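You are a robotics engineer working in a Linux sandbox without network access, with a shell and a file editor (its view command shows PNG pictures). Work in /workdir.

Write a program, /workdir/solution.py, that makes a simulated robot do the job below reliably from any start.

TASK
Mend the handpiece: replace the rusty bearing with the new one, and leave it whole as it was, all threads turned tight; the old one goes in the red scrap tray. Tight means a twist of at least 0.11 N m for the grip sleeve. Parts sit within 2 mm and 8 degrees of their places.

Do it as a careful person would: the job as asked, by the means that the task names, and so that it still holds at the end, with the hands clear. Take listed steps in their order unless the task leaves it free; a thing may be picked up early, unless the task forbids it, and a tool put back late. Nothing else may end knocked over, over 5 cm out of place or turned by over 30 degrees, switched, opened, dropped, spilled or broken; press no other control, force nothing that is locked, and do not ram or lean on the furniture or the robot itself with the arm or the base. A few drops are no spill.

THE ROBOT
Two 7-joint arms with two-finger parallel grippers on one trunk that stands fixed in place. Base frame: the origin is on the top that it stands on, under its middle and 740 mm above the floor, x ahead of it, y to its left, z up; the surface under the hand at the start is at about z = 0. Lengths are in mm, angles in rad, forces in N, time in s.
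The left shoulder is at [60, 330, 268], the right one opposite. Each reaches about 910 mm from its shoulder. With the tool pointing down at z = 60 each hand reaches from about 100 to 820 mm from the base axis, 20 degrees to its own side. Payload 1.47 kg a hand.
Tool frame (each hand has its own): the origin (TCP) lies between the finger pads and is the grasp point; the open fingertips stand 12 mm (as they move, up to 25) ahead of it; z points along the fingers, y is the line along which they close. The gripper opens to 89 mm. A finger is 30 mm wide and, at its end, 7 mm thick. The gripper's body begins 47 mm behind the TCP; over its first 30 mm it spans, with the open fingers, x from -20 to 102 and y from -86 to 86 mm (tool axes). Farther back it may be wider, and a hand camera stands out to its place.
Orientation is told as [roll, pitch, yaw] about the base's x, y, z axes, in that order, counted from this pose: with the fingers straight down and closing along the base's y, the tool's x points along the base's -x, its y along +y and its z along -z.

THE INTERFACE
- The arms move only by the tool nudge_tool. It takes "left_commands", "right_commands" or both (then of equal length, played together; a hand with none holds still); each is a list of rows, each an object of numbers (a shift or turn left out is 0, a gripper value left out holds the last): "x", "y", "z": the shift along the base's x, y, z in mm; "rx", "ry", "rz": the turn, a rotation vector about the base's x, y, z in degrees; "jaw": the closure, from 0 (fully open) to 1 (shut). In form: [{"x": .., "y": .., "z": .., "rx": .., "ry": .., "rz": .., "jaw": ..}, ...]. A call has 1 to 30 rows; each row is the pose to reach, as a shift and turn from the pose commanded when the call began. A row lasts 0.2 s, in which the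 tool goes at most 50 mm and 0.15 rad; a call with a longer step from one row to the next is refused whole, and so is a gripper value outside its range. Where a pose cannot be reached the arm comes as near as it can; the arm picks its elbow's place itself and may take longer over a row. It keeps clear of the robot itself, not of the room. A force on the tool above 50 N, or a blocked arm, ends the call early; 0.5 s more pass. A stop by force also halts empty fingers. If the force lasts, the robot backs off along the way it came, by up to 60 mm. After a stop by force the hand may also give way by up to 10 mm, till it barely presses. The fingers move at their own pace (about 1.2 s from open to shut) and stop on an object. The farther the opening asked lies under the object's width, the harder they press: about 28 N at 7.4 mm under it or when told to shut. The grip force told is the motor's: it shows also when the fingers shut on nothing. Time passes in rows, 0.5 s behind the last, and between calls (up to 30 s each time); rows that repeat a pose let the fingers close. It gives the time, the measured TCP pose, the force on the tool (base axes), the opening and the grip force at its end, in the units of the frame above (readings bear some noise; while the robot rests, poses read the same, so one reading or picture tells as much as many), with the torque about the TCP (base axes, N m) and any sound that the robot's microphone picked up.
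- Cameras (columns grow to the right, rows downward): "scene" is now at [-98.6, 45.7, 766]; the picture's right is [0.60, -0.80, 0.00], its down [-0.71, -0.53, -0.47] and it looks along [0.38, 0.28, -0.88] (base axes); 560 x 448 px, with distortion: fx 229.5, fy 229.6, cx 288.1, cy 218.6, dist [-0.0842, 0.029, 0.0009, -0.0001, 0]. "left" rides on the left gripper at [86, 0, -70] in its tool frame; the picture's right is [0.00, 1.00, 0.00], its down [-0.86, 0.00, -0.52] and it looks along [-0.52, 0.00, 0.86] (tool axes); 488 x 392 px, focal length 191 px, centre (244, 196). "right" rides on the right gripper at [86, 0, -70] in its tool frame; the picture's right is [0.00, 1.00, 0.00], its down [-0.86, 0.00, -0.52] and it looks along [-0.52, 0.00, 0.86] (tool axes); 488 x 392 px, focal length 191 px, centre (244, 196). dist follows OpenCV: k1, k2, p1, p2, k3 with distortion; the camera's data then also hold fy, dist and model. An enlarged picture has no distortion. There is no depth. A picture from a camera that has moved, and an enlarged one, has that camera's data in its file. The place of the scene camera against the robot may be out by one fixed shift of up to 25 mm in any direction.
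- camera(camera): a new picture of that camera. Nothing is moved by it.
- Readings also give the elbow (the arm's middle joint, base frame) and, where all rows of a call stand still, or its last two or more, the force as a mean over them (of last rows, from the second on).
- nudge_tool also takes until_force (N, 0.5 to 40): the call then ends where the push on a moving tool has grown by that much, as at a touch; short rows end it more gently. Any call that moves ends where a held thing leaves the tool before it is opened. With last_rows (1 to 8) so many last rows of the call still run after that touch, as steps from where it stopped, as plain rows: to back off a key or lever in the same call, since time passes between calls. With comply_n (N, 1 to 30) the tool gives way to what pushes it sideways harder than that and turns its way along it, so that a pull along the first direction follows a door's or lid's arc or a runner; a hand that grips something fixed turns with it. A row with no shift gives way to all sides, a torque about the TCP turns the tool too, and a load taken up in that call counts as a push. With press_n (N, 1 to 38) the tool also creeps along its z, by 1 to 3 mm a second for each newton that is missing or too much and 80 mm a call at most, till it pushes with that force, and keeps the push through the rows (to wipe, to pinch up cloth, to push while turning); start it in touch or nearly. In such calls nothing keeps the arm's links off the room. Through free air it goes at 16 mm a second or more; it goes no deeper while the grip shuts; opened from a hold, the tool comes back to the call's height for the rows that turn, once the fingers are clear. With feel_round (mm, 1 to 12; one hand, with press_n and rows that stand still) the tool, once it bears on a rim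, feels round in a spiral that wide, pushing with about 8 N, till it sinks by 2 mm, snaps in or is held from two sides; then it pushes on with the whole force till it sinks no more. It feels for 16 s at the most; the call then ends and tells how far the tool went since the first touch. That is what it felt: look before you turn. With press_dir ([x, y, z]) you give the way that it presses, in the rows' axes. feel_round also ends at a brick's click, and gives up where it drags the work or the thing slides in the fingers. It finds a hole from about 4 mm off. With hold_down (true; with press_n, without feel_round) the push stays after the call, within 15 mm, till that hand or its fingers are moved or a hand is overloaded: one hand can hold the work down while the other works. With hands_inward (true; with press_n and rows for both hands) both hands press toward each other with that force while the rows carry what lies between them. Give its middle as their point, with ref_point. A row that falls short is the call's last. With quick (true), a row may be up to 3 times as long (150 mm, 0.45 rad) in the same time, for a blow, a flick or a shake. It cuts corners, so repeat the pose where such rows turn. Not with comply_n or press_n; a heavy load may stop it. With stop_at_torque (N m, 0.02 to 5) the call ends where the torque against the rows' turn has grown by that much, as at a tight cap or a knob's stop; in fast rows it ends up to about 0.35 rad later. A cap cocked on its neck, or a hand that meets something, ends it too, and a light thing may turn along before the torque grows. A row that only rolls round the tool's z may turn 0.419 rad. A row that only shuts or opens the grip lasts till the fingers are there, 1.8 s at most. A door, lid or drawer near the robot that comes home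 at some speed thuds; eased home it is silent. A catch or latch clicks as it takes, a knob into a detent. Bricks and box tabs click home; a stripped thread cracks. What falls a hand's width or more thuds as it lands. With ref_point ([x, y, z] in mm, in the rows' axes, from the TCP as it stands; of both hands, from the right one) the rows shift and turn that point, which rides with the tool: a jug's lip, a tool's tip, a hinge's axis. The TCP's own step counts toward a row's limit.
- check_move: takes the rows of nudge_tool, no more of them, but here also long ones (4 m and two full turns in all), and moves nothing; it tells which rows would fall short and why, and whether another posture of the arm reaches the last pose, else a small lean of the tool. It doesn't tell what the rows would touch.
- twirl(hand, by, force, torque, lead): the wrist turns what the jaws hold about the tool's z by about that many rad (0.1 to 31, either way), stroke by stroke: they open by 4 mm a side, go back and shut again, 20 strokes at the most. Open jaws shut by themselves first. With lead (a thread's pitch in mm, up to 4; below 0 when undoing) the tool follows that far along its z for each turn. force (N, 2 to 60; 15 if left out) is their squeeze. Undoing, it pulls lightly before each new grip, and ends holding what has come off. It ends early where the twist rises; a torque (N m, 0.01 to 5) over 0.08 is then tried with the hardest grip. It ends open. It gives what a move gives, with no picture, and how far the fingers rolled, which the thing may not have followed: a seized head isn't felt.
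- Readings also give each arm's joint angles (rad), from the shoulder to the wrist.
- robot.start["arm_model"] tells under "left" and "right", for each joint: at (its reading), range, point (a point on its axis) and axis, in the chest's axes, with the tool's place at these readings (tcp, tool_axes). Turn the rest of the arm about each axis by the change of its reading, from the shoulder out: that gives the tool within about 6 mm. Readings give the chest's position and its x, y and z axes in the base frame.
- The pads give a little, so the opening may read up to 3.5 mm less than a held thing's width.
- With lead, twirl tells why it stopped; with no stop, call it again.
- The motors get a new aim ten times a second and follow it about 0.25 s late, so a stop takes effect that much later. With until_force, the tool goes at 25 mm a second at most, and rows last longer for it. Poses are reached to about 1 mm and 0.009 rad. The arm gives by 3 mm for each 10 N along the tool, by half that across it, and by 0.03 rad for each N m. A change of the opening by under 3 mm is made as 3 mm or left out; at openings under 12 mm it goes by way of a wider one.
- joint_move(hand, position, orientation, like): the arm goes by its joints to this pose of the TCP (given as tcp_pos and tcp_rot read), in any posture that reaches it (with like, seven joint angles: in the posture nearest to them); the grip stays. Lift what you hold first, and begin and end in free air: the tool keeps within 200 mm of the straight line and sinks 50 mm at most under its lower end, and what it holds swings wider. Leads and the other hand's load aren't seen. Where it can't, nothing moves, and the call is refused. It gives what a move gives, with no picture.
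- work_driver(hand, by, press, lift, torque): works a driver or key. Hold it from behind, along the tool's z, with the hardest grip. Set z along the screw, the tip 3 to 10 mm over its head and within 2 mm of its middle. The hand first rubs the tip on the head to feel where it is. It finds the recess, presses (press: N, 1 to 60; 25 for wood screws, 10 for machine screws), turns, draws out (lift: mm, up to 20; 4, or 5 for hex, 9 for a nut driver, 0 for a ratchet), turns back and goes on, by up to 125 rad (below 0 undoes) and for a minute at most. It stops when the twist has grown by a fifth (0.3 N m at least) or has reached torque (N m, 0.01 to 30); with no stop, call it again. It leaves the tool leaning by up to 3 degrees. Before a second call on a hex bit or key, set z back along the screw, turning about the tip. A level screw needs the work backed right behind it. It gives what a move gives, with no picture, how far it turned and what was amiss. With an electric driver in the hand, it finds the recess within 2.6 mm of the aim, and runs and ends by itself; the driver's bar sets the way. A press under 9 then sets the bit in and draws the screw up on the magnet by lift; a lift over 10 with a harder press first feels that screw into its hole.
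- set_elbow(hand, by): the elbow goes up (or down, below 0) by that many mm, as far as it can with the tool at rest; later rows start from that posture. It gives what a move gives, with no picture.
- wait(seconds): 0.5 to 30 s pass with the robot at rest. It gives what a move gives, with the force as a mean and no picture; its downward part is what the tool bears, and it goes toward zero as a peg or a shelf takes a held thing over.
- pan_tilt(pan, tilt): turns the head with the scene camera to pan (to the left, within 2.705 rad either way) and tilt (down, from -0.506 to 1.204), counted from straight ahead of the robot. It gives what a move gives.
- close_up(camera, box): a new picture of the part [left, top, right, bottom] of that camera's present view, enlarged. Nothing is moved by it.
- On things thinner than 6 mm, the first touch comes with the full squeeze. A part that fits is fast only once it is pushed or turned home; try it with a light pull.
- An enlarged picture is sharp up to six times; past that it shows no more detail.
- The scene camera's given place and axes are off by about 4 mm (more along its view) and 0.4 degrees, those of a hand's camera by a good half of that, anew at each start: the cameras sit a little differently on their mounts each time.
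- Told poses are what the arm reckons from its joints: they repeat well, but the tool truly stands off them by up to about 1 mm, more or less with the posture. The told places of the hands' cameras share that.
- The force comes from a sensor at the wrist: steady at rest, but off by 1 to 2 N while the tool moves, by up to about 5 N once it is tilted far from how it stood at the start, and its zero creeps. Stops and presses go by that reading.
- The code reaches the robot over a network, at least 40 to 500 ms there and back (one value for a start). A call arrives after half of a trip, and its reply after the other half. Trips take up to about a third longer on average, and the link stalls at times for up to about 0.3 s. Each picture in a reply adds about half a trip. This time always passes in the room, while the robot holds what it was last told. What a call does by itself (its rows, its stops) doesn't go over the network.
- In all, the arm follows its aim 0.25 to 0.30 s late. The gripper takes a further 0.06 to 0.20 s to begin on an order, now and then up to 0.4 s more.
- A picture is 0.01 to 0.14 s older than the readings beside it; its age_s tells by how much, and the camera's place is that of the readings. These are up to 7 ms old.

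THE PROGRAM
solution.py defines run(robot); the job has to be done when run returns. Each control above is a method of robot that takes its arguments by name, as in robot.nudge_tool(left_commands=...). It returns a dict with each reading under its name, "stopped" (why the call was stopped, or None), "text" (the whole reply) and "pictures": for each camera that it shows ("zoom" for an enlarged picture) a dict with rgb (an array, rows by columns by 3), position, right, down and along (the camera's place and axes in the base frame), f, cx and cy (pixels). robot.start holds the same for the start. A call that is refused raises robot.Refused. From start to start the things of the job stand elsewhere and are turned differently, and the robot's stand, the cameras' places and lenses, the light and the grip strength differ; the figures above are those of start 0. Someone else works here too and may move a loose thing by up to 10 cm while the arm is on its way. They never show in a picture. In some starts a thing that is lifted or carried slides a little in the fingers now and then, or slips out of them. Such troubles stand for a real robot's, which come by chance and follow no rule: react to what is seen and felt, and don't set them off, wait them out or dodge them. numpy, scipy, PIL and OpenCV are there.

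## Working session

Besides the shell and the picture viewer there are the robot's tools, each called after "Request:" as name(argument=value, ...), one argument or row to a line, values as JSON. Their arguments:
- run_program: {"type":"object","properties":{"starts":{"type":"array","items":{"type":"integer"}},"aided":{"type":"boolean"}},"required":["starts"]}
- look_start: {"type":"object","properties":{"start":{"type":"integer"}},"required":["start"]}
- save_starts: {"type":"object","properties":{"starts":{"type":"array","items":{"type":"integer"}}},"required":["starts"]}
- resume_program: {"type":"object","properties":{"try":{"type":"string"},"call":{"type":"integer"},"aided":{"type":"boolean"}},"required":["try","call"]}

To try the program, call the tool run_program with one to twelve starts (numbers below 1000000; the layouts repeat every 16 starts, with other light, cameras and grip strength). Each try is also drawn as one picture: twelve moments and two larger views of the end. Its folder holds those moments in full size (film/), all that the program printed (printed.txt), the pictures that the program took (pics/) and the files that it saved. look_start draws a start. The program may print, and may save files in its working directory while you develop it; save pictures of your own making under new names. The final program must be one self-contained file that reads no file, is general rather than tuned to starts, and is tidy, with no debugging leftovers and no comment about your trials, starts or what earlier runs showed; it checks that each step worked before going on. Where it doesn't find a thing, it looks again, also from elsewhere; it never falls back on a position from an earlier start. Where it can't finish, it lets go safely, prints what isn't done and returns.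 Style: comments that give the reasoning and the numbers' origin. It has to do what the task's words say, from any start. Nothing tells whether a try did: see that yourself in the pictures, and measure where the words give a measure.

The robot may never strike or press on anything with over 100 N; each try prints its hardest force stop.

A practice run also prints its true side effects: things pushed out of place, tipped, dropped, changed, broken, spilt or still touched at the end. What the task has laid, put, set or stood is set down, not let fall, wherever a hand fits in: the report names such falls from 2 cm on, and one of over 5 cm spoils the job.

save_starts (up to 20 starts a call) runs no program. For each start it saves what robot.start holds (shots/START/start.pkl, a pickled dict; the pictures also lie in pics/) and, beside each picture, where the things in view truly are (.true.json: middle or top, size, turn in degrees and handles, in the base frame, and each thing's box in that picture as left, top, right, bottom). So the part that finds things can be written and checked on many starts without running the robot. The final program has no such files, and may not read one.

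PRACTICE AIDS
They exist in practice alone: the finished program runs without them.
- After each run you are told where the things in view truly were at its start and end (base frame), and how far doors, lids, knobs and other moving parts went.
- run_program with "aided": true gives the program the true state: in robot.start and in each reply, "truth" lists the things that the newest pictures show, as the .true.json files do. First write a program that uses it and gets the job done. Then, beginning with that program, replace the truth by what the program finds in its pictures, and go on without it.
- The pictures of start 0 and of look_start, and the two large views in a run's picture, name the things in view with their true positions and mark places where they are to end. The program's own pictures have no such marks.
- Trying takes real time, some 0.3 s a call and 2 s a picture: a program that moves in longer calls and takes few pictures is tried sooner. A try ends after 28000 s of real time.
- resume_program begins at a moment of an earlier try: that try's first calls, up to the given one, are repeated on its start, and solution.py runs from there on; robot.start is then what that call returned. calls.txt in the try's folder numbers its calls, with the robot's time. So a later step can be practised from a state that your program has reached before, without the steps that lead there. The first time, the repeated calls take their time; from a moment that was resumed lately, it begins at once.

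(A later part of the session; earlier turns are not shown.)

```bash
cd /workdir; cat src/d_plan.py src/e_arm.py
```

```text
class Plan:
    """A view laid out flat as a plan of the bench, 2 mm a cell, in colours relative to the bench's grey."""

    CELL = 2.0
    # Hue (the angle in the plane of log R/G and log B/G), least strength of colour, length, width.
    LOOKS = {'holder': (math.radians(180), 0.10, 60, 60),
             'board': (math.radians(-52), 0.25, 84, 76),
             'tray': (math.radians(0), 0.45, 90, 70)}

    def __init__(self, view, centre, half, height=8):
        ticks = np.arange(-half, half + 1, self.CELL)
        self.places = np.dstack(np.meshgrid(centre[0] + ticks, centre[1] + ticks, indexing='ij'))
        pixels = view.project(np.dstack([self.places, np.full(self.places.shape[:2], height)]))
        self.seen = view.inside(pixels)
        logs = np.log(cv2.GaussianBlur(sample(view.rgb, pixels), (0, 0), 1.0) + 4)
        self.light = logs.mean(-1)
        # The bench is the brightest large thing in view, so the brighter cells give its grey.
        bright = self.seen & (self.light >= np.percentile(self.light[self.seen], 55))
        colour = logs[..., [0, 2]] - logs[..., 1:2]
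        colour -= np.median(colour[bright], axis=0)
        self.light -= np.median(self.light[bright])
        self.hue, self.strength = np.arctan2(colour[..., 1], colour[..., 0]), np.linalg.norm(colour, axis=-1)
        self.tint = np.linalg.norm(cv2.GaussianBlur(colour, (0, 0), 2.5), axis=-1)

    def find(self, name, count=1):
        """The best places for a rectangle of the thing's colour and size with other colours around it."""
        hue, strength, length, width = self.LOOKS[name]
        like = (np.exp(-(wrap(self.hue - hue) / 0.35) ** 2) * np.minimum(self.strength / strength, 1) ** 2
                * self.seen * (self.light > -2.2)).astype(np.float32)
        x, y = np.meshgrid(*[np.arange(-36, 37) * self.CELL] * 2, indexing='ij')
        yaws, scores = np.radians(np.arange(0, 180, 7.5)), []
        for c, s in zip(np.cos(yaws), np.sin(yaws)):
            outside = np.maximum(np.abs(c * x + s * y) - length / 2, np.abs(c * y - s * x) - width / 2)
            body, rim = outside < 0, (outside > 2) & (outside < 14)
            scores.append(cv2.filter2D(like, -1, body / body.sum() - rim / rim.sum(), borderType=cv2.BORDER_CONSTANT))
        score, yaw, found = np.max(scores, axis=0), yaws[np.argmax(scores, axis=0)], []
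        for _ in range(count):
            cell = np.unravel_index(score.argmax(), score.shape)
            found.append(Pose(at(self.places[cell], 0), turn(yaw[cell] * UP), float(score[cell])))
            score[np.linalg.norm(self.places - self.places[cell], axis=-1) < length] = -1
        return found

    def bare(self):
        """The cells that show bare bench: grey, not black and without edges. Shadows here are soft."""
        slope = np.hypot(*np.gradient(cv2.GaussianBlur(self.light, (0, 0), 1.0))) / self.CELL
        return self.seen & (self.tint < 0.05) & (self.light > -1.4) & (slope < 0.018)


# ------------------------------------------------------------------------------------------------
# Moving: one arm, with its hand and its camera.
# ------------------------------------------------------------------------------------------------

TOOL_DOWN = np.diag([-1.0, 1.0, -1.0])    # the tool's axes at roll, pitch and yaw 0
FULL_OPENING = 88.7


def facing(bearing):
    """The tool's axes with the fingers straight down and the camera's side toward a bearing."""
    return turn((bearing - math.pi) * UP) @ TOOL_DOWN


class Arm:
    def __init__(self, robot, side):
        self.robot, self.side = robot, side
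        self.sign = 1 if side == 'left' else -1
        self.shoulder = np.array(robot.start['arm_model'][side]['point'][0]) + robot.start['chest position']
        self.mount = np.zeros(6)    # the camera's mounting error: shift and turn in the tool's axes
        self.read(robot.start)
        self.forget_aim()
        picture = robot.start['pictures'][side]
        self.frame, self.focal = np.array(np.shape(picture['rgb'])[1::-1], float), picture['f']
        self.lens = (picture['position'] - self.tcp) @ self.tool
        self.lens_axes = self.tool.T @ np.array([picture['right'], picture['down'], picture['along']]).T

    def read(self, reply):
        self.reply = reply
        self.tcp = np.array(reply[self.side + '_tcp_pos'], float)
        self.tool = Rotation.from_euler('xyz', reply[self.side + '_tcp_rot']).as_matrix() @ TOOL_DOWN
        self.force = np.array(reply[self.side + '_force'], float)
        self.opening = reply[self.side + '_opening']
        self.joints = reply[self.side + '_joint angles']
        return reply

    def forget_aim(self):
        """Rows count from the commanded pose, which is not told; start again from the reading."""
        self.aim, self.aim_tool, self.trust = self.tcp.copy(), self.tool.copy(), 1

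    def do(self, control, **arguments):
        """Call one of the robot's own routines for this hand."""
        reply = self.read(getattr(self.robot, control)(hand=self.side, **arguments))
        self.forget_aim()
        return reply

    def play(self, poses, opening=None, loaded=False, **options):
        """Go through poses [(place, axes), ...], one a row. Returns whether the last was reached."""
        rows = []
        for place, tool in poses:
            numbers = np.r_[place - self.aim, np.degrees(turn_vector(tool @ self.aim_tool.T))]
            rows.append(dict(zip(('x', 'y', 'z', 'rx', 'ry', 'rz'), numbers.tolist())))
            if opening is not None:
                rows[-1]['jaw'] = min(max(1 - opening / FULL_OPENING, 0.0), 1.0)
        reply = self.read(self.robot.nudge_tool(**{self.side + '_commands': rows}, **options))
        if reply['stopped'] or 'out of reach' in reply['text'] or 'press_n' in options:
            self.forget_aim()
            return False
        self.aim, self.aim_tool = np.array(poses[-1][0], float), poses[-1][1]
        if not loaded:
            # The joints land up to 0.4 mm off their aim, differently each time: average that out.
            self.trust = min(self.trust + 1, 5)
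            self.aim += (self.tcp - self.aim) / self.trust
            self.aim_tool = turn(turn_vector(self.tool @ self.aim_tool.T) / self.trust) @ self.aim_tool
        return True

    def move(self, place, tool=None, step=30.0, rest=0, **options):
        """Go straight to a pose, `step` mm a row, and stay for `rest` rows. Returns whether it got there."""
        tool = self.aim_tool if tool is None else tool
        while True:
            shift, twist = place - self.aim, turn_vector(tool @ self.aim_tool.T)
            count = math.ceil(max(np.linalg.norm(shift) / step, np.linalg.norm(twist) / 0.14, 1))
            shares = np.arange(1, min(count, 30 - rest) + 1) / count
            poses = [(self.aim + share * shift, turn(share * twist) @ self.aim_tool) for share in shares]
            reached = self.play(poses + poses[-1:] * rest, **options)
            if not reached or len(poses) == count:
                return reached

    def polar(self, place):
        """The azimuth and the distance of a place from the shoulder."""
        return math.atan2(place[1] - self.shoulder[1], place[0] - self.shoulder[0]), apart(place, self.shoulder)

    def bearing(self):
        return math.atan2(self.aim_tool[1, 0], self.aim_tool[0, 0])

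    def swing(self, place, bearing, **options):
        """Go to an upright pose on an arc about the shoulder. So the hand never nears the arm's own
        base, and the wrist never rolls through its end stop, where the camera faces the shoulder."""
        def state(point, toward):
            azimuth, distance = self.polar(point)
            return np.array([azimuth, distance, point[2], wrap(toward - azimuth)])

        start, end = state(self.aim, self.bearing()), state(place, bearing)
        start[3] = self.sign * self.joints[6] + wrap(start[3] - self.sign * self.joints[6])
        change = end - start
        length = np.linalg.norm([change[0] * max(start[1], end[1]), change[1], change[2]])
        count = math.ceil(max(length / 35, abs(change[0] + change[3]) / 0.13, 1))
        poses = []
        for share in np.arange(1, count + 1) / count:
            azimuth, distance, height, roll = start + share * change
            flat = self.shoulder[:2] + distance * np.array([math.cos(azimuth), math.sin(azimuth)])
            poses.append((at(flat, height), facing(azimuth + roll)))
        return all(self.play(poses[k:k + 30], **options) for k in range(0, count, 30))

    def jump(self, place, bearing, lean=0.0):
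        """Go by the joints to a pose high up, into the plain posture with the elbow on top."""
        azimuth = self.polar(place)[0]
        tool = facing(bearing) @ turn([0, lean, 0])
        self.do('joint_move', position=[float(v) for v in place],
                orientation=Rotation.from_matrix(tool @ TOOL_DOWN).as_euler('xyz').tolist(),
                like=[-self.sign * azimuth, 0, 0, 1.5, 0, 1.6, self.sign * wrap(bearing - azimuth)])

    def fingers(self, opening):
        self.play([(self.aim, self.aim_tool)], opening, loaded=True)

    def look(self, point=None, radius=None):
        """A picture of what lies within a radius of a point, or of all that the camera sees."""
        low, high = np.zeros(2), self.frame
        if point is not None:
            x, y, depth = ((point - self.tcp) @ self.tool - self.lens - self.mount[:3]) @ self.lens_axes
            scale = self.focal / max(depth, 20)
            half = self.frame * np.clip(scale * radius / self.frame[1], 1 / 12, 1 / 2)    # sharp up to 6 times
            low = np.clip(self.frame / 2 + scale * np.array([x, y]) - half, 0, self.frame - 2 * half)
            high = np.minimum(low + 2 * half, self.frame)
        picture = self.robot.close_up(camera=self.side, box=np.r_[low, high].tolist())['pictures']['zoom']
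        return View(picture, self)
```

```bash
cd /workdir; cat src/f_job.py
```

```text
# ------------------------------------------------------------------------------------------------
# The job.
# ------------------------------------------------------------------------------------------------

class Part:
    def __init__(self, name, shape, seat, lead, width):
        self.name, self.shape = name, shape
        self.seat = seat      # the height of its foot on the handpiece
        self.lead = lead      # how far its foot stands ahead of the TCP when it is held
        self.width = width    # the opening that the fingers read on it


# Each lead keeps the pads on the part alone and the fingertips off what lies under it.
BUR = Part('bur', CUTTER, 143, 60, 5.0)
CAP = Part('dust cap', NOSE, 151, 25.5, 12.6)
SLEEVE = Part('grip sleeve', TUBE, 86, 36, 23.2)
COLLAR = Part('collar', BRASS_RING, 129, 26.5, 11.5)
OLD = Part('rusty bearing', RUSTY_RING, 124, 22, 12.5)
NEW = Part('new bearing', SEALED_RING, 124, 22, 12.7)

SPINDLE_TOP = 161.0
BEARING_PEG, SPARE_PEG, BUR_BLOCK = np.array([[-22.0, -16, 0], [22, -16, 0], [0, 20, 0]])   # on the board
PEG_SHOULDER, BLOCK_TOP, BLOCK_FLOOR, TRAY_FLOOR = 18.0, 26.0, 10.0, 4.0
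BOARD = [(PLATE, np.zeros(3)), (BLOCK, BUR_BLOCK), (FUNNEL, BUR_BLOCK), (PEG, SPARE_PEG), (PEG, BEARING_PEG)]
UPRIGHT = np.diag([1.0, -1.0, -1.0])    # from the tool's axes to those of a part held upright
TRAVEL = 238.0    # TCP height: the fingertips clear the bur, and a held bur the spindle, by 17 mm

# The hand as boxes in the tool's frame: x from, x to, half width, and how far above the TCP it begins.
HAND = [(-15, 15, 30, -FINGERTIP), (-15, 15, 42, -5), (-12, 12, 68, 8), (-40, 40, 53, 47), (0, 113, 20, 60)]


def alone(shape):
    return [(shape, np.zeros(3))]


class Job:
    def __init__(self, robot):
        self.robot = robot
        self.arms = [Arm(robot, 'left'), Arm(robot, 'right')]
        self.arm = None                 # the arm at work; the other one waits out of the way
        self.axis = None                # where the handpiece stands
        self.axis_for = {}              # the same as each arm reckons it, once its camera is measured
        self.board = self.tray = self.plan = None
        self.mounted = [OLD, COLLAR, SLEEVE, CAP, BUR]
        self.parked = {}                # part: (place, bearing of the hand that set it down)
        self.held = None
        self.heard = ''
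        self.in_hand = None             # the held part's pose in the tool's frame

    # ---- arms and room ----

    def rest(self, arm):
        """Put an arm high up at its own side."""
        azimuth = arm.sign * math.radians(80)
        arm.jump(at(arm.shoulder + 380 * np.array([math.cos(azimuth), math.sin(azimuth), 0]), 450), azimuth)

    def rise(self, height=TRAVEL):
        if self.arm.aim[2] < height - 1:
            self.arm.move(at(self.arm.aim, height))

    def use(self, arm, place, lean=0.0, bearing=None):
        """Bring an arm high over a place, after sending the other away."""
        if self.arm:
            self.rise()
            azimuth, distance = self.arm.polar(self.arm.aim)
            inward = self.arm.shoulder + min(distance, 560) * np.array([math.cos(azimuth), math.sin(azimuth), 0])
            self.arm.move(at(inward, 400))
        if arm is not self.arm:
            self.rest(self.arms[1 - self.arms.index(arm)])
        self.arm = arm
        arm.jump(at(place, 400), arm.polar(place)[0] if bearing is None else bearing, lean)

    def strain(self, arm, place):
        """How far a place lies outside the ring in which the arm works with its fingers down."""
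        distance = arm.polar(place)[1]
        nearest = np.interp(place[2], [30, 120], [195, 160])
        return max(nearest - distance, distance - 680, 0)

    def choose_arm(self, *places):
        """Work with an arm that reaches the places: the nearer one, which is stiffer and lands better."""
        arm = min(self.arms, key=lambda a: (sum(self.strain(a, p) for p in places), a.polar(self.axis)[1]))
        if arm is not self.arm:
            self.use(arm, self.axis)
        if arm not in self.axis_for:
            self.measure_camera()
        return arm

    def obstacles(self, place):
        """What stands about, as upright cylinders (place, radius, height), save what is at the place."""
        things = [(self.axis, 48, 12), (self.axis, 22, 55), (self.axis, 13, 150), (self.axis, 7, 195),
                  (np.zeros(2), 60, 900)] + [(arm.shoulder, 65, 900) for arm in self.arms]
        things += [(spot, part.shape.radius, spot[2] + part.shape.height) for part, (spot, _) in self.parked.items()]
        things += [(self.board(BUR_BLOCK), 14, BLOCK_TOP)]
        return [thing for thing in things if apart(thing[0], place) > 12]

    def room(self, place, bearing):
        """The least gap between the hand, with its TCP at a place, and the things around."""
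        gaps, tool = [], facing(bearing)
        for centre, radius, height in self.obstacles(place):
            x, y, _ = (at(centre, place[2]) - place) @ tool
            gaps += [math.hypot(max(back - x, x - front, 0), max(abs(y) - side, 0)) - radius
                     for back, front, side, above in HAND if place[2] + above < height + 8]
        return min(gaps)

    def best_bearing(self, place, liked=None):
        """The hand's bearing with most room at a place; beyond 30 mm of room, the one nearest to `liked`."""
        azimuth = self.arm.polar(place)[0]
        liked = 0 if liked is None else wrap(liked - azimuth)
        rolls = np.r_[np.clip(liked, -2.3, 2.3), np.linspace(-2.3, 2.3, 47)]
        return azimuth + max(rolls, key=lambda r: min(self.room(place, azimuth + r), 30) - 2 * abs(r - liked))

    def travel(self, place, bearing):
        """Go over everything to above a place."""
        self.rise()
        if not self.arm.swing(at(place, TRAVEL), bearing):
            raise Trouble('the arm did not get to %s' % np.round(place[:2]))

    # ---- finding things ----

    def handpiece(self):
        return ([(MOTOR, np.zeros(3)), (SPINDLE, np.zeros(3))]
                + [(part.shape, part.seat * UP) for part in self.mounted])

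    def survey(self):
        """Look over the bench from one place after another till all three things are found."""
        left, right = self.arms
        for arm, place, bearing in ((right, (300, 100), 180), (left, (330, 420), 150), (left, (260, 130), -140),
                                    (right, (330, -150), 140), (right, (330, -420), -150), (left, (200, 600), 170)):
            # Leaning by 0.35 rad, the camera looks almost straight down.
            self.use(arm, place, 0.35, math.radians(bearing))
            plan = Plan(arm.look(), place, 400)
            # A leaflet shows the holder too, so a teal patch counts only if a handpiece stands on it.
            for patch in plan.find('holder', 3) if self.axis is None else []:
                if patch.match > 0.15:
                    found = fit(arm.look(at(patch.origin, 110), 110), self.handpiece(), Pose(patch.origin), [16, 16, 0, 0, 0, 0])
                    LOG('holder', patch.origin, patch.match, found.origin, found.match)
                    if found.match > 0.3:
                        self.axis = found.origin
                        break
            for name in ('board', 'tray'):
                found, known = plan.find(name)[0], getattr(self, name)
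                LOG(name, found.origin, found.match)
                if found.match > 0.55 and (known is None or found.match > known.match):
                    setattr(self, name, found)
            if self.axis is not None and apart(self.axis, place) < 220 and self.plan is None:
                self.plan = plan
            if self.axis is not None and self.board and self.tray and self.plan:
                self.board = self.fit_board(self.board)
                return
        raise Trouble('the handpiece, the parts board and the scrap tray were not all found')

    def fit_board(self, rough):
        """The board's exact pose. Its outline is nearly square, so all four quarter turns are tried."""
        view = self.arm.look(at(rough.origin, 10), 70)
        pieces = BOARD + ([] if NEW in self.mounted else [(SEALED_RING, BEARING_PEG + PEG_SHOULDER * UP)])
        fits = [fit(view, pieces, rough.moved(np.r_[0, 0, 0, k * math.pi / 2 * UP]), [10, 10, 0, 0, 0, 0.2]) for k in range(4)]
        LOG('board fits', np.array([f.match for f in fits]))
        return max(fits, key=lambda found: found.match)

    def measure_camera(self):
        """Find the camera's mounting error and the handpiece's axis together, from views all round.

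        Rolling the wrist swings the error about while the handpiece stays, which tells them apart.
        """
        arm, views = self.arm, []
        azimuth = arm.polar(self.axis)[0]
        arm.swing(at(self.axis, 260), azimuth - 2.0)
        arm.fingers(70)
        pose = fit(arm.look(at(self.axis, 130), 60), self.handpiece(), Pose(self.axis), [12, 12, 0, 0, 0, 0])
        LOG('first', pose.origin, pose.match)
        if pose.match < 0.25:
            raise Trouble('the handpiece is not where it was seen')
        for roll, height in ((-2.0, 205), (-1.2, 165), (-0.4, 240), (0.4, 205), (1.2, 165), (2.0, 240)):
            arm.swing(at(pose.origin, height), azimuth + roll)
            views.append(self.fine_look(at(pose.origin, 160), 30 if height > 200 else 42))
        # Each view's own fit gives a start; the mounting error makes them differ by a few mm.
        fits = [fit(view, self.handpiece(), pose, [6, 6, 0, 0, 0, 0]) for view in views]
        LOG('fits', np.array([np.r_[f.origin[:2], f.match] for f in fits]))

        def scatter(values):
            for view in views:
                view.remount(np.r_[values[2:], 0, 0, 0])
            return np.r_[np.concatenate([view.project(at(values, SPINDLE_TOP)) - pixel
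                                         for view, pixel in zip(views, pixels)]), values[2:] / 2]

        pixels = [view.project(found(SPINDLE_TOP * UP)) for view, found in zip(views, fits)]
        rough = least_squares(scatter, np.r_[pose.origin[:2], 0, 0, 0], loss='soft_l1').x
        pose, arm.mount = refine(views, self.handpiece(), Pose(at(rough, 0)), [1, 1, 0.5, 0.002, 0.002, 0], 5,
                                 np.r_[rough[2:], 0, 0, 0])
        LOG('mount', rough, pose.origin, 1000 * pose.axes[:2, 2], pose.match, arm.mount[:3], 1000 * arm.mount[3:])
        if pose.match < 0.3:
            raise Trouble('the camera could not be measured against the handpiece')
        self.axis_for[arm] = pose
        self.axis = at(pose(SPINDLE_TOP * UP), 0)
```

```bash
cd /workdir; cat src/g_steps.py src/z_run.py; cat dev/build.sh dev/footer.py dev/tail.py dev/lg.sh
```

```text
    # ---- small moves ----

    def fine_look(self, point, radius):
        self.arm.move(self.arm.aim, rest=1)    # the arm takes a moment to come to rest
        return self.arm.look(point, radius)

    def touch(self, height, step=0.8, force=3.0):
        """Go down to a TCP height. Returns the height at which something was met, or None."""
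        arm = self.arm
        arm.move(at(arm.aim, height), step=step, rest=1, until_force=force)
        return arm.tcp[2] if arm.reply['stopped'] else None

    def ease(self, height, limit, step=1.0):
        """Push or pull straight to a TCP height. Returns False where that would take more than `limit`.

        A load along the tool bends the arm sideways too, which would jam the part: so give way.
        """
        arm, trace = self.arm, []
        way = 1 if height > arm.tcp[2] else -1
        for _ in range(90):
            load = arm.force - self.unloaded
            trace.append('%.1f:%.1f(%.0f)' % (arm.tcp[2], load[2], np.hypot(*load[:2])))
            if way * (arm.tcp[2] - height) > -0.3 or -way * load[2] > limit:
                LOG('ease', ' '.join(trace))
                return way * (arm.tcp[2] - height) > -0.3
            aside = 0.12 * load[:2] * (np.hypot(*load[:2]) > 1)
            arm.move(arm.aim + np.r_[aside, way * step], step=1.5, rest=2, loaded=True)
            self.heard += str(arm.reply.get('heard') or '')
        return False

    def grip(self, part):
        arm = self.arm
        self.unloaded = arm.force.copy()
        arm.fingers(0)
        if abs(arm.opening - part.width) > 2:
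            arm.fingers(part.width + 14)
            raise Trouble('the fingers closed to %.1f mm on the %s' % (arm.opening, part.name))
        self.held, self.in_hand = part, Pose(part.lead * UP, UPRIGHT)

    def release(self):
        self.arm.fingers(self.held.width + 14)
        self.held = None

    def see_held(self):
        """Measure how the held part sits in the fingers."""
        arm, part = self.arm, self.held
        if abs(arm.opening - part.width) > 2.5:
            self.held = None
            raise Trouble('the %s is no longer in the fingers' % part.name)
        middle = self.in_hand(part.shape.height / 2 * UP)
        view = self.fine_look(arm.tcp + arm.tool @ middle, 0.45 * part.shape.height + 10)
        pieces = [(part.shape, (part.lead - 15) * -UP)]
        guess = Pose(view.tcp + view.tool @ self.in_hand((part.lead - 15) * UP), view.tool @ self.in_hand.axes)
        found = fit(view, pieces, guess, [5, 1.5, 0, 0.03, 0.1, 0])
        found = refine([view], pieces, found, [2, 1, 0.4, 0.02, 0.05, 0], 3)[0]
        self.in_hand = Pose((found(pieces[0][1]) - view.tcp) @ view.tool, view.tool.T @ found.axes, found.match)
        LOG('held', part.name, self.in_hand.origin, 'tilt', np.degrees(self.in_hand.axes[:2, 2]), found.match)

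    def carry_to(self, foot, bearing, **options):
        """Move so that the held part stands upright with its foot at a place."""
        lean = np.cross(self.in_hand.axes[:, 2], -UP)
        tool = facing(bearing) @ turn(lean * (np.linalg.norm(lean) > 0.07))
        return self.arm.move(foot - tool @ self.in_hand.origin, tool, **options)

    def foot_height(self):
        return (self.arm.tcp + self.arm.tool @ self.in_hand.origin)[2]

    def lower(self, foot_height, **options):
        """Lower the held part's foot to a height. Returns the foot's height at a touch, or None."""
        met = self.touch(self.arm.tcp[2] + foot_height - self.foot_height(), **options)
        return None if met is None else self.foot_height()

    # ---- at the handpiece ----

    def see_axis(self):
        """Where the spindle's top is now seen to be; the arm's own error changes a little with its posture."""
        known = self.axis_for[self.arm]
        view = self.fine_look(known((SPINDLE_TOP - 6) * UP), 20)
        found = fit(view, self.handpiece(), known, [2, 2, 0, 0, 0, 0])
        LOG('axis', found(SPINDLE_TOP * UP) - known(SPINDLE_TOP * UP), found.match)
        return (found if found.match > 0.3 else known)(SPINDLE_TOP * UP)

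    def over_handpiece(self):
        axis = self.axis_for[self.arm](SPINDLE_TOP * UP)
        self.travel(axis, self.work_bearing)
        return axis

    def take_off(self, part):
        arm = self.arm
        axis = self.over_handpiece()
        arm.fingers(part.width + 14)
        arm.move(at(axis, 222))
        axis = self.see_axis()
        height = part.seat + part.lead
        arm.move(at(axis, 222))
        if self.touch(height, step=5, force=6) is not None:
            raise Trouble('the fingers met something on the way to the %s' % part.name)
        self.grip(part)
        if part is SLEEVE:
            self.unscrew()
        clear = SPINDLE_TOP + 3 + part.lead
        while arm.tcp[2] < clear - 1:
            if not self.ease(min(arm.tcp[2] + 6, clear), 26, 1.0 if part is not OLD else 1.5):
                raise Trouble('the %s does not come off' % part.name)
            if abs(arm.force[2] - self.unloaded[2]) < 2.5:
                arm.move(at(arm.aim, clear), step=3, rest=1, until_force=4)
        self.mounted.remove(part)
        arm.move(at(arm.aim, clear + 12))
        if part is SLEEVE:
            arm.swing(arm.aim, self.work_bearing)
            arm.do('set_elbow', by=200)
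        self.see_held()

    def unscrew(self):
        for _ in range(4):
            if 'come off' in self.arm.do('twirl', by=-25, force=30, lead=-1)['text']:
                return
        raise Trouble('the grip sleeve does not come off its thread')

    def put_on(self, part):
        arm = self.arm
        axis = self.over_handpiece()
        self.carry_to(at(axis, SPINDLE_TOP + 15), self.work_bearing)
        self.see_held()
        axis = self.see_axis()
        self.carry_to(at(axis, SPINDLE_TOP + 4), self.work_bearing, rest=1)
        self.unloaded = arm.force.copy()
        met = self.lower(SPINDLE_TOP - 4, step=0.5)
        LOG('entry', part.name, met)
        lead = arm.tcp[2] - self.foot_height()
        if met is not None and not self.ease(SPINDLE_TOP - 2.5 + lead, 10, 0.6):
            LOG('RIM')
            arm.play([(arm.aim, arm.aim_tool)] * 4, press_n=10, feel_round=2)
            if self.foot_height() > SPINDLE_TOP - 2:
                raise Trouble('the %s does not go on' % part.name)
        goal = part.seat + {SLEEVE: 3, CAP: 1}.get(part, 0)
        while part is not NEW and self.foot_height() > goal + 1.2:
            if self.lower(goal + 4, step=2.5, force=4) is None:
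                self.lower(goal - 1.5, step=0.6)
            if self.foot_height() > goal + 1.2 and not self.ease(arm.tcp[2] - 3, 10, 0.8):
                break
        LOG('down', part.name, self.foot_height())
        if part is NEW:
            self.ease(part.seat + lead, 12)
        if part is SLEEVE:
            self.screw()
        self.release()
        self.mounted.append(part)
        if part is NEW:
            self.press_home(part, axis, 7.5)
        if part is CAP:
            self.press_home(part, axis, 0)
        arm.move(at(arm.aim, 222))
        if part is SLEEVE:
            arm.swing(arm.aim, self.work_bearing)
            arm.do('set_elbow', by=200)
        view = self.fine_look(at(axis, part.seat + part.shape.height / 2), 30)
        self.rise()

    def press_home(self, part, axis, opening):
        arm = self.arm
        arm.move(at(axis, SPINDLE_TOP + 8 + FINGERTIP), facing(self.work_bearing))
        arm.fingers(opening)
        arm.move(at(axis, SPINDLE_TOP + 8 + FINGERTIP), rest=1)
        self.unloaded, self.heard = arm.force.copy(), ''
        home = part.seat + part.shape.height + FINGERTIP
        LOG('press from', self.touch(home - 2, step=1.5))
        self.ease(home - 3, 36, 1.5)
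        LOG('pressed', arm.tcp[2] - home, self.heard)
        arm.move(at(axis, arm.aim[2] + 14), step=3, loaded=True)
        arm.fingers(26)

    def screw(self):
        arm = self.arm
        for _ in range(4):
            if 'torque asked' in arm.do('twirl', by=25, force=20, lead=1, torque=0.17)['text']:
                return
        raise Trouble('the grip sleeve does not get tight')

    # ---- on the bench ----

    def free_spot(self, part):
        """A bare place near the handpiece with room for the hand all round."""
        plan, places = self.plan, self.plan.places
        gap = lambda other: np.linalg.norm(places - other[:2], axis=-1)
        bare = cv2.distanceTransform(plan.bare().astype(np.uint8), cv2.DIST_L2, 5) * plan.CELL
        wants = [(bare, 40), (gap(self.axis), 115), (gap(self.board.origin), 105), (gap(self.tray.origin), 95),
                 (gap(self.arm.shoulder), 215), (-gap(self.arm.shoulder), -640), (gap(np.zeros(2)), 190)]
        wants += [(gap(spot), 90 if SLEEVE in (part, other) else 55) for other, (spot, _) in self.parked.items()]
        cost = gap(self.axis) + sum(8 * np.maximum(least - value, 0) for value, least in wants) + 1000 * (bare < 22)
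        LOG('spot cost', float(cost.min()))
        return at(places[np.unravel_index(cost.argmin(), cost.shape)], 0)

    def set_down(self, foot, bearing):
        part = self.held
        self.carry_to(foot + 10 * UP, bearing, rest=1)
        met = self.lower(foot[2] - 3)
        LOG('set down', part.name, met)
        if met is None or met > foot[2] + 3:
            raise Trouble('the %s did not meet its ground' % part.name)
        self.release()

    def park(self):
        part, spot = self.held, self.free_spot(self.held)
        bearing = self.best_bearing(at(spot, part.lead), self.arm.bearing())
        self.travel(spot, bearing)
        self.carry_to(at(spot, 30), bearing)
        self.see_held()
        self.set_down(spot, bearing)
        self.parked[part] = (spot, bearing)

    def pick(self, part, place, bearing, pieces):
        arm = self.arm
        self.travel(place, bearing)
        arm.fingers(part.width + 14)
        above = place[2] + part.shape.height + FINGERTIP + 16
        arm.move(at(place, above))
        view = self.fine_look(place + part.shape.height / 2 * UP, 0.4 * part.shape.height + 16)
        found = fit(view, pieces, Pose(place), [7, 7, 0, 0, 0, 0])
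        LOG('pick', part.name, found.origin - place, found.match)
        if found.match < 0.3:
            raise Trouble('the %s is not where it was' % part.name)
        arm.move(at(found.origin, above))
        if self.touch(place[2] + max(part.lead, FINGERTIP + 1 - place[2]), step=3, force=5) is not None:
            raise Trouble('the fingers met something on the way to the %s' % part.name)
        self.grip(part)
        self.in_hand.origin[2] = arm.tcp[2] - place[2]
        self.parked.pop(part, None)
        arm.move(arm.aim + 22 * UP, step=3, until_force=8)
        self.see_held()

    def fetch(self, part):
        self.pick(part, *self.parked[part], alone(part.shape))

    def over_board(self, offset, height):
        for _ in range(3):
            place = self.board(offset)
            bearing = self.best_bearing(at(place, height), self.work_bearing)
            self.travel(place, bearing)
            found = Plan(self.arm.look(at(place, 8), 170), place, 160).find('board')[0]
            LOG('board again', found.origin, found.match)
            if found.match > 0.4:
                self.board = self.fit_board(found)
                if apart(self.board(offset), place) < 6:
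                    return self.board(offset), bearing
        raise Trouble('the parts board was not found')

    def park_bur(self):
        place, bearing = self.over_board(BUR_BLOCK, 70)
        self.carry_to(at(place, BLOCK_TOP + 15), bearing)
        self.see_held()
        found = fit(self.arm.look(at(place, BLOCK_TOP), 28), BOARD, self.board, [4, 4, 0, 0, 0, 0.04])
        LOG('block', found(BUR_BLOCK) - place, found.match)
        place = found(BUR_BLOCK)
        self.carry_to(at(place, BLOCK_TOP + 3), bearing)
        met = self.lower(BLOCK_FLOOR - 3, step=1.0)
        LOG('bur in block', met)
        if met is None or met > BLOCK_FLOOR + 5:
            raise Trouble('the bur did not go into its block')
        self.release()
        self.parked[BUR] = (at(place, BLOCK_FLOOR), bearing)

    def fetch_bur(self):
        place, bearing = self.over_board(BUR_BLOCK, 70)
        arm = self.arm
        arm.fingers(24)
        arm.move(at(place, 110))
        self.fine_look(at(place, 40), 30)
        self.touch(BLOCK_FLOOR + BUR.lead, step=3, force=5)
        self.grip(BUR)
        del self.parked[BUR]
        arm.move(arm.aim + 30 * UP, step=3, until_force=8)
        self.see_held()

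    def fetch_new(self):
        place, bearing = self.over_board(BEARING_PEG, 40)
        self.pick(NEW, at(place, PEG_SHOULDER), bearing, alone(NEW.shape))

    def scrap(self):
        for _ in range(3):
            place = self.tray.origin
            bearing = self.best_bearing(at(place, 29), self.arm.bearing())
            self.travel(place, bearing)
            found = Plan(self.arm.look(at(place, 8), 170), place, 160, 12).find('tray')[0]
            LOG('tray again', found.origin, found.match)
            if found.match > 0.4:
                self.tray = found
                if apart(found.origin, place) < 8:
                    break
        self.carry_to(at(place, 40), bearing)
        self.see_held()
        self.set_down(at(place, TRAY_FLOOR + 2), bearing)

    def work(self):
        self.survey()
        hub = at(self.axis, 120)

        def ready(*places):
            self.choose_arm(hub, *places)
            self.work_bearing = self.best_bearing(hub)
            LOG('==== step', self.arm.side)

        ready(at(self.board(BUR_BLOCK), 70)); self.take_off(BUR); self.park_bur()
        for part in (CAP, SLEEVE, COLLAR):
            ready(); self.take_off(part); self.park()
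        ready(at(self.tray.origin, 29)); self.take_off(OLD); self.scrap()
        ready(at(self.board(BEARING_PEG), 40)); self.fetch_new(); self.put_on(NEW)
        for part in (COLLAR, SLEEVE, CAP):
            ready(); self.fetch(part); self.put_on(part)
        ready(at(self.board(BUR_BLOCK), 70)); self.fetch_bur(); self.put_on(BUR)
        self.use(self.arm, self.axis)


def run(robot):
    Job(robot).work()
#!/bin/sh
# build.sh [extra files]: solution.py = src + dev hooks + extra
cd /workdir; cat src/[a-z]_*.py dev/footer.py "$@" dev/tail.py > solution.py

# ---- development hooks ----
import pickle as _pk, time as _tm
_n = [0]
_log = open('log.txt', 'w')
def LOG(*a):
    _log.write(' '.join(str(np.round(x, 2).tolist()) if isinstance(x, (np.ndarray, float, np.floating)) else str(x) for x in a) + '\n'); _log.flush()
_vinit = View.__init__
def _vi(self, picture, arm):
    _vinit(self, picture, arm)
    _n[0] += 1; self.id = _n[0]
    d = {k: picture[k] for k in ('position', 'right', 'down', 'along', 'f', 'cx', 'cy')}
    d.update(png=cv2.imencode('.png', np.asarray(picture['rgb'], np.uint8))[1], pose=(arm.tcp, arm.tool), w=arm.opening, mount=arm.mount.copy(), lens=(arm.lens, arm.lens_axes))
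    _pk.dump(d, open('v%03d.pkl' % _n[0], 'wb'))
    LOG('view', _n[0])
View.__init__ = _vi
_read = Arm.read
def _rd(self, reply):
    _read(self, reply)
    txt = [l for l in reply.get('text', '').split('\n') if l.strip() and 'joints allow' not in l and 'force on the tool changed' not in l and not l.startswith(('time_s', 'left_', 'right_', 'chest', 'head pan'))]
    if not reply.get('pictures'):
        LOG('  %s t%.0f' % (self.side[0], reply['time_s']), self.tcp, 'b%.0f' % math.degrees(math.atan2(self.tool[1, 0], self.tool[0, 0])), 'tilt', (1000*self.tool[:2, 2]).round(), 'F', self.force, 'q137', np.array(self.joints)[[0, 2, 6]].round(1), 'w', self.opening, ' | '.join(txt)[:400])
    return reply
Arm.read = _rd
_fit = fit; _refine = refine; _depth = [0]; _fits = []
def _keep(views, pieces, pose):
    names = {id(v): k for k, v in globals().items() if isinstance(v, (Turned, Slab))}
    _fits.append(([getattr(v, 'id', 0) for v in views], [(names.get(id(s)), o) for s, o in pieces], pose.origin.copy(), pose.axes.copy(), pose.match))
    _pk.dump(_fits, open('fits.pkl', 'wb'))
def fit(view, pieces, pose, span):
    _depth[0] += 1
    try: r = _fit(view, pieces, pose, span)
    finally: _depth[0] -= 1
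    _keep([view], pieces, r); return r
def refine(views, pieces, *a, **k):
    r = _refine(views, pieces, *a, **k)
    if not _depth[0]: _keep(views, pieces, r[0])
    return r

_run = run
def run(robot):
    import traceback
    try: _run(robot)
    except Exception as e:
        LOG(traceback.format_exc()); print('EXC', repr(e)[:200])
#!/bin/sh
# lg.sh run [width]: the log without plain moves
grep -v '^  [lr] t.*w [0-9.]* $' /workdir/runs/$1*/log.txt | awk '/^view/{v=$2; next} {print (/^  /?"":"v" v " ") $0}' | cut -c1-${2:-300}
```

```bash
cd /workdir; cat dev/lib.py dev/ov.py dev/base2.py; ls runs dev shots; nproc
```

```text
import glob, pickle, time
exec("".join(open(_f).read() for _f in sorted(glob.glob("/workdir/src/[a-y]_*.py"))))
def L(f): return pickle.load(open(f,'rb'))
from types import SimpleNamespace as NS
_N=np.array([[0,1,0],[-0.856,0,-0.517],[-0.517,0,0.856]]).T; _u,_,_vt=np.linalg.svd(_N); NOM=(np.array([86,0,-70.]),_u@_vt)
def mkview(p, mount):
    l=p.get('lens',NOM)
    return View(p, NS(tcp=p['pose'][0],tool=p['pose'][1],opening=p['w'],lens=l[0],lens_axes=l[1],mount=mount))
def oldview(f, mount=np.zeros(6)): return mkview(L(f), mount)
def LV(run, n, mount=None):
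    run=glob.glob('/workdir/runs/%s*'%run)[0]
    p=L('%s/v%03d.pkl'%(run,n)); p['rgb']=cv2.imdecode(p['png'],1)
    return mkview(p, p['mount'] if mount is None else mount)
def draw(view, items, scale=2, crop=True, gain=True, tag=''):
    im=np.clip(255*(view.rgb/max(np.percentile(view.rgb,99),1))**0.6,0,255).astype(np.uint8)[...,::-1]
    im=cv2.resize(im,None,fx=scale,fy=scale,interpolation=cv2.INTER_CUBIC); allp=[]
    for pieces,pose in items:
        e=pose.edges(pieces,view)
        if not len(e[0]): continue
        px,n=pose.outline(e,view); allp.append(px)
        for q in px: cv2.circle(im,tuple(((q+0.5)*scale*16-8).astype(int)),14,(0,255,0),-1,cv2.LINE_AA,4)
    if crop and allp:
        a=np.vstack(allp); lo=np.maximum((a.min(0)-15)*scale,0).astype(int); hi=((a.max(0)+15)*scale).astype(int)
        im=im[lo[1]:hi[1],lo[0]:hi[0]].copy()
    cv2.putText(im,tag,(2,12),0,0.45,(0,255,255))
    return im
def sheet(ims, out='/workdir/pics/m.png', W=1900):
    rows=[[]]
    for i in ims:
        if sum(j.shape[1]+4 for j in rows[-1])+i.shape[1]>W and rows[-1]: rows.append([])
        rows[-1].append(i)
    R=[]
    for r in rows:
        H=max(i.shape[0] for i in r); x=np.hstack([np.pad(i,((0,H-i.shape[0]+4),(0,4),(0,0))) for i in r]); R.append(x)
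    W=max(r.shape[1] for r in R)
    cv2.imwrite(out,np.vstack([np.pad(r,((0,0),(0,W-r.shape[1]),(0,0))) for r in R]))
def one(shape,z=0): return [(shape,np.array([0,0,z],float))]
def LOG(*a): pass
"""ov.py run scale view...: overlays of the last (or best) fit made on each view"""
from lib import *
import sys
run=sys.argv[1]; sc=float(sys.argv[2]); d=glob.glob('/workdir/runs/%s*'%run)[0]; F=L(d+'/fits.pkl'); ims=[]
for a in sys.argv[3:]:
    n=int(a.rstrip('f')); v=LV(run,n); fs=[f for f in F if f[0]==[n]]
    items=[]
    if fs:
        f=fs[-1] if len(fs)<3 else max(fs,key=lambda f:f[4])
        items=[([(globals()[s],o) for s,o in f[1] if s],Pose(f[2],f[3]))]
    ims.append(draw(v,items,sc,crop=not a.endswith('f'),tag='%s %d %.2f'%(run,n,f[4] if fs else 0)))
sheet(ims)
import math, time, pickle
import numpy as np, cv2
from scipy.spatial.transform import Rotation as Rot
R0 = np.diag([-1.0, 1.0, -1.0])
def rpy2R(rpy): return Rot.from_euler('xyz', rpy).as_matrix() @ R0
def R2rpy(R): return Rot.from_matrix(R @ R0.T).as_euler('xyz')
def down(deg): return rpy2R([0,0,math.radians(deg)])
def J(mm): return min(1.0, max(0.0, 1 - mm/88.7))
def rv(R): return Rot.from_matrix(R).as_rotvec()
def rm(v): return Rot.from_rotvec(v).as_matrix()
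def proj(pic, P):
    d = np.asarray(P, float) - pic['position']
    z = d @ pic['along']
    return np.stack([pic['cx'] + pic['f']*(d @ pic['right'])/z, pic['cy'] + pic['f']*(d @ pic['down'])/z], -1)
class Hand:
    def __init__(s, robot, side):
        s.r, s.h = robot, side
        s.take(robot.start); s.lost()
    def take(s, rep):
        s.last = rep; h = s.h
        s.p = np.array(rep[h+'_tcp_pos'], float); s.R = rpy2R(rep[h+'_tcp_rot'])
        s.F = np.array(rep[h+'_force']); s.T = np.array(rep[h+'_wrist_torque']); s.w = rep[h+'_opening']; s.g = rep[h+'_grasp_force']
        return rep
    def lost(s):
        s.ap, s.aR, s.var, s.varR = s.p.copy(), s.R.copy(), np.full(3, 1.0), 1.0
    def play(s, poses, jaw=None, free=True, **kw):
        rows = []
        for p, R in poses:
            row = dict(zip(('x','y','z','rx','ry','rz'), map(float, np.r_[p - s.ap, np.degrees(rv(R @ s.aR.T))])))
            if jaw is not None: row['jaw'] = J(jaw)
            rows.append(row)
        rep = s.take(s.r.nudge_tool(**{s.h+'_commands': rows}, **kw))
        p, R = poses[-1]
        if 'out of reach' in rep['text'] or any(k in kw for k in ('press_n','comply_n')): s.lost()
        elif rep['stopped']:
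            d = p - s.ap; n = np.linalg.norm(d)
            if n > 1e-6 and np.linalg.norm(rv(R @ s.aR.T)) < 0.01:
                d /= n; s.ap = s.ap + d*((s.p - s.ap) @ d); s.var = s.var + d*d
            else: s.lost()
        else:
            s.var = s.var + 0.002 + 0.0005*np.linalg.norm(p - s.ap)
            s.ap, s.aR = np.array(p, float), R
            if free:
                k = s.var/(s.var+1); s.ap = s.ap + k*(s.p - s.ap); s.var = s.var*(1-k)
                k = s.varR/(s.varR+1); s.aR = rm(k*rv(s.R @ s.aR.T)) @ s.aR; s.varR = s.varR*(1-k)+0.005
        return rep
    def move(s, p=None, R=None, jaw=None, step=40, turn=0.14, hold=0, **kw):
        p = s.ap.copy() if p is None else np.array(p, float); R = s.aR if R is None else R
        while True:
            d = p - s.ap; v = rv(R @ s.aR.T)
            n = max(1, math.ceil(np.linalg.norm(d)/step), math.ceil(np.linalg.norm(v)/turn)); m = min(n, 30-hold)
            poses = [(s.ap + d*i/n, rm(v*i/n) @ s.aR) for i in range(1, m+1)]
            rep = s.play(poses + poses[-1:]*hold, jaw, **kw)
            if m == n or rep['stopped'] or 'out of reach' in rep['text']: return rep
    def by(s, x=0, y=0, z=0, **kw): return s.move(s.ap + [x,y,z], **kw)
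    def jaw(s, w): return s.play([(s.ap, s.aR)], w, free=False)
    def call(s, name, **kw):
        rep = s.take(getattr(s.r, name)(**kw))
        if name != 'wait': s.lost()
        return rep
    def show(s, tag):
        rep = s.last; h = s.h
        print(tag, 't', rep['time_s'], 'p', rep[h+'_tcp_pos'], 'r', rep[h+'_tcp_rot'], 'F', rep[h+'_force'], 'T', rep[h+'_wrist_torque'], 'op', rep[h+'_opening'], 'g', rep[h+'_grasp_force'], 'STOP' if rep['stopped'] else '')
        for l in rep['text'].split('\n'):
            if 'joints allow' not in l and 'force on the tool changed' not in l and not l.startswith(('time_s','left_','right_','chest','head pan')): print('     |', l)
    def zoom(s, P, half, name):
        h = s.h
        cam = dict(position=s.p + s.R @ [86,0,-70], right=s.R[:,1], down=s.R @ [-0.856,0,-0.517], along=s.R @ [-0.517,0,0.856], f=191, cx=244, cy=196)
        c = proj(cam, P); hw = half*488/392
        x = min(max(c[0], hw), 488-hw); y = min(max(c[1], half), 392-half)
        rep = s.r.close_up(camera=h, box=[x-hw, y-half, x+hw, y+half])
        pic = rep['pictures']['zoom']; pic['pose'] = (s.p, s.R); pic['w'] = s.w
        cv2.imwrite(name+'.png', np.array(pic['rgb'])[..., ::-1]); pickle.dump(pic, open(name+'.pkl', 'wb'))
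        return rep
    def tp(s, z): return s.p + s.R[:,2]*z
    def tr(s, *names):
        for t in s.r.camera(camera=s.h).get('truth', []):
            if any(n in t['name'] for n in names):
                print('     *', t['name'], t.get('centre', t.get('top')), t['size'], t['yaw'], t.get('tilt'), t.get('foot_top_z'))
def pull(a, zmax, tag='pull', sgn=1, n=20):
    z0 = a.p[2]
    for i in range(n):
        f = a.F
        k = 0.2 if np.hypot(f[0], f[1]) > 1 else 0
        a.by(x=k*f[0], y=k*f[1], z=sgn*1.0, step=1, hold=2, free=False); a.show(tag)
        if abs(a.p[2]-z0) > zmax or abs(a.F[2]) > 28: break
def go(a, dz, until, tag, off=25, fmax=19, n=40):
    out=[]
    for i in range(n):
        f = a.F
        k = 0.15 if np.hypot(f[0], f[1]) > 1 else 0
        a.by(x=k*f[0], y=k*f[1], z=dz, step=1, hold=2, free=False)
        out.append('%.1f:%.1f(%.0f)'%(a.p[2]-off, a.F[2], np.hypot(*a.F[:2])) + (' '+str(a.last.get('heard')) if a.last.get('heard') else ''))
        if (a.p[2]-off-until)*dz > 0 or abs(a.F[2])>fmax: break
    print(tag, ' '.join(out))
SH = {'left': np.array([60,330.]), 'right': np.array([60,-330.])}
def wrap(a): return (a+np.pi)%(2*np.pi)-np.pi
def jmove(a, p, beta, pitch=0):
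    d = np.array(p[:2])-SH[a.h]; az = math.atan2(d[1], d[0]); s = 1 if a.h=='right' else -1
    R = rm([0,0,beta-np.pi]) @ rm([0,pitch,0]) @ R0
    like = [s*az, 0, 0, 1.5, 0, 1.6, -s*wrap(beta-az)]
    return a.call('joint_move', hand=a.h, position=[float(v) for v in p], orientation=[float(v) for v in R2rpy(R)], like=[float(v) for v in like])
def snap(a, name):
    rep = a.r.camera(camera=a.h); pic = rep['pictures'][a.h]; pic['pose']=(a.p,a.R); pic['truth']=rep.get('truth'); pic['w']=a.w
    pickle.dump(pic, open(name+'.pkl','wb')); cv2.imwrite(name+'.png', np.array(pic['rgb'])[..., ::-1]); return pic
dev:
base.py
base2.py
build.sh
footer.py
lg.sh
lib.py
mont.py
ortho.py
ov.py
tail.py

runs:
002_start0
003_start0
004_start0
005_start0
005_start4
005_start9
006_start0
007_start0
008_start0
009_start2
010_start0
011_start0
012_start0
013_start0
014_start0
015_start0
016_start0
017_start0
018_start0
019_start0
020_start0
021_start0
022_start0
023_start0
023_start1
023_start10
023_start11
023_start3
023_start4
023_start7
023_start9
024_start0
025_start12
025_start13
025_start3
025_start4
026_start3
027_start3
028_start3
028_start4
029_start3
030_start3

shots:
0
1
10
11
12
13
14
15
2
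3
4
5
6
7
8
9
2
```

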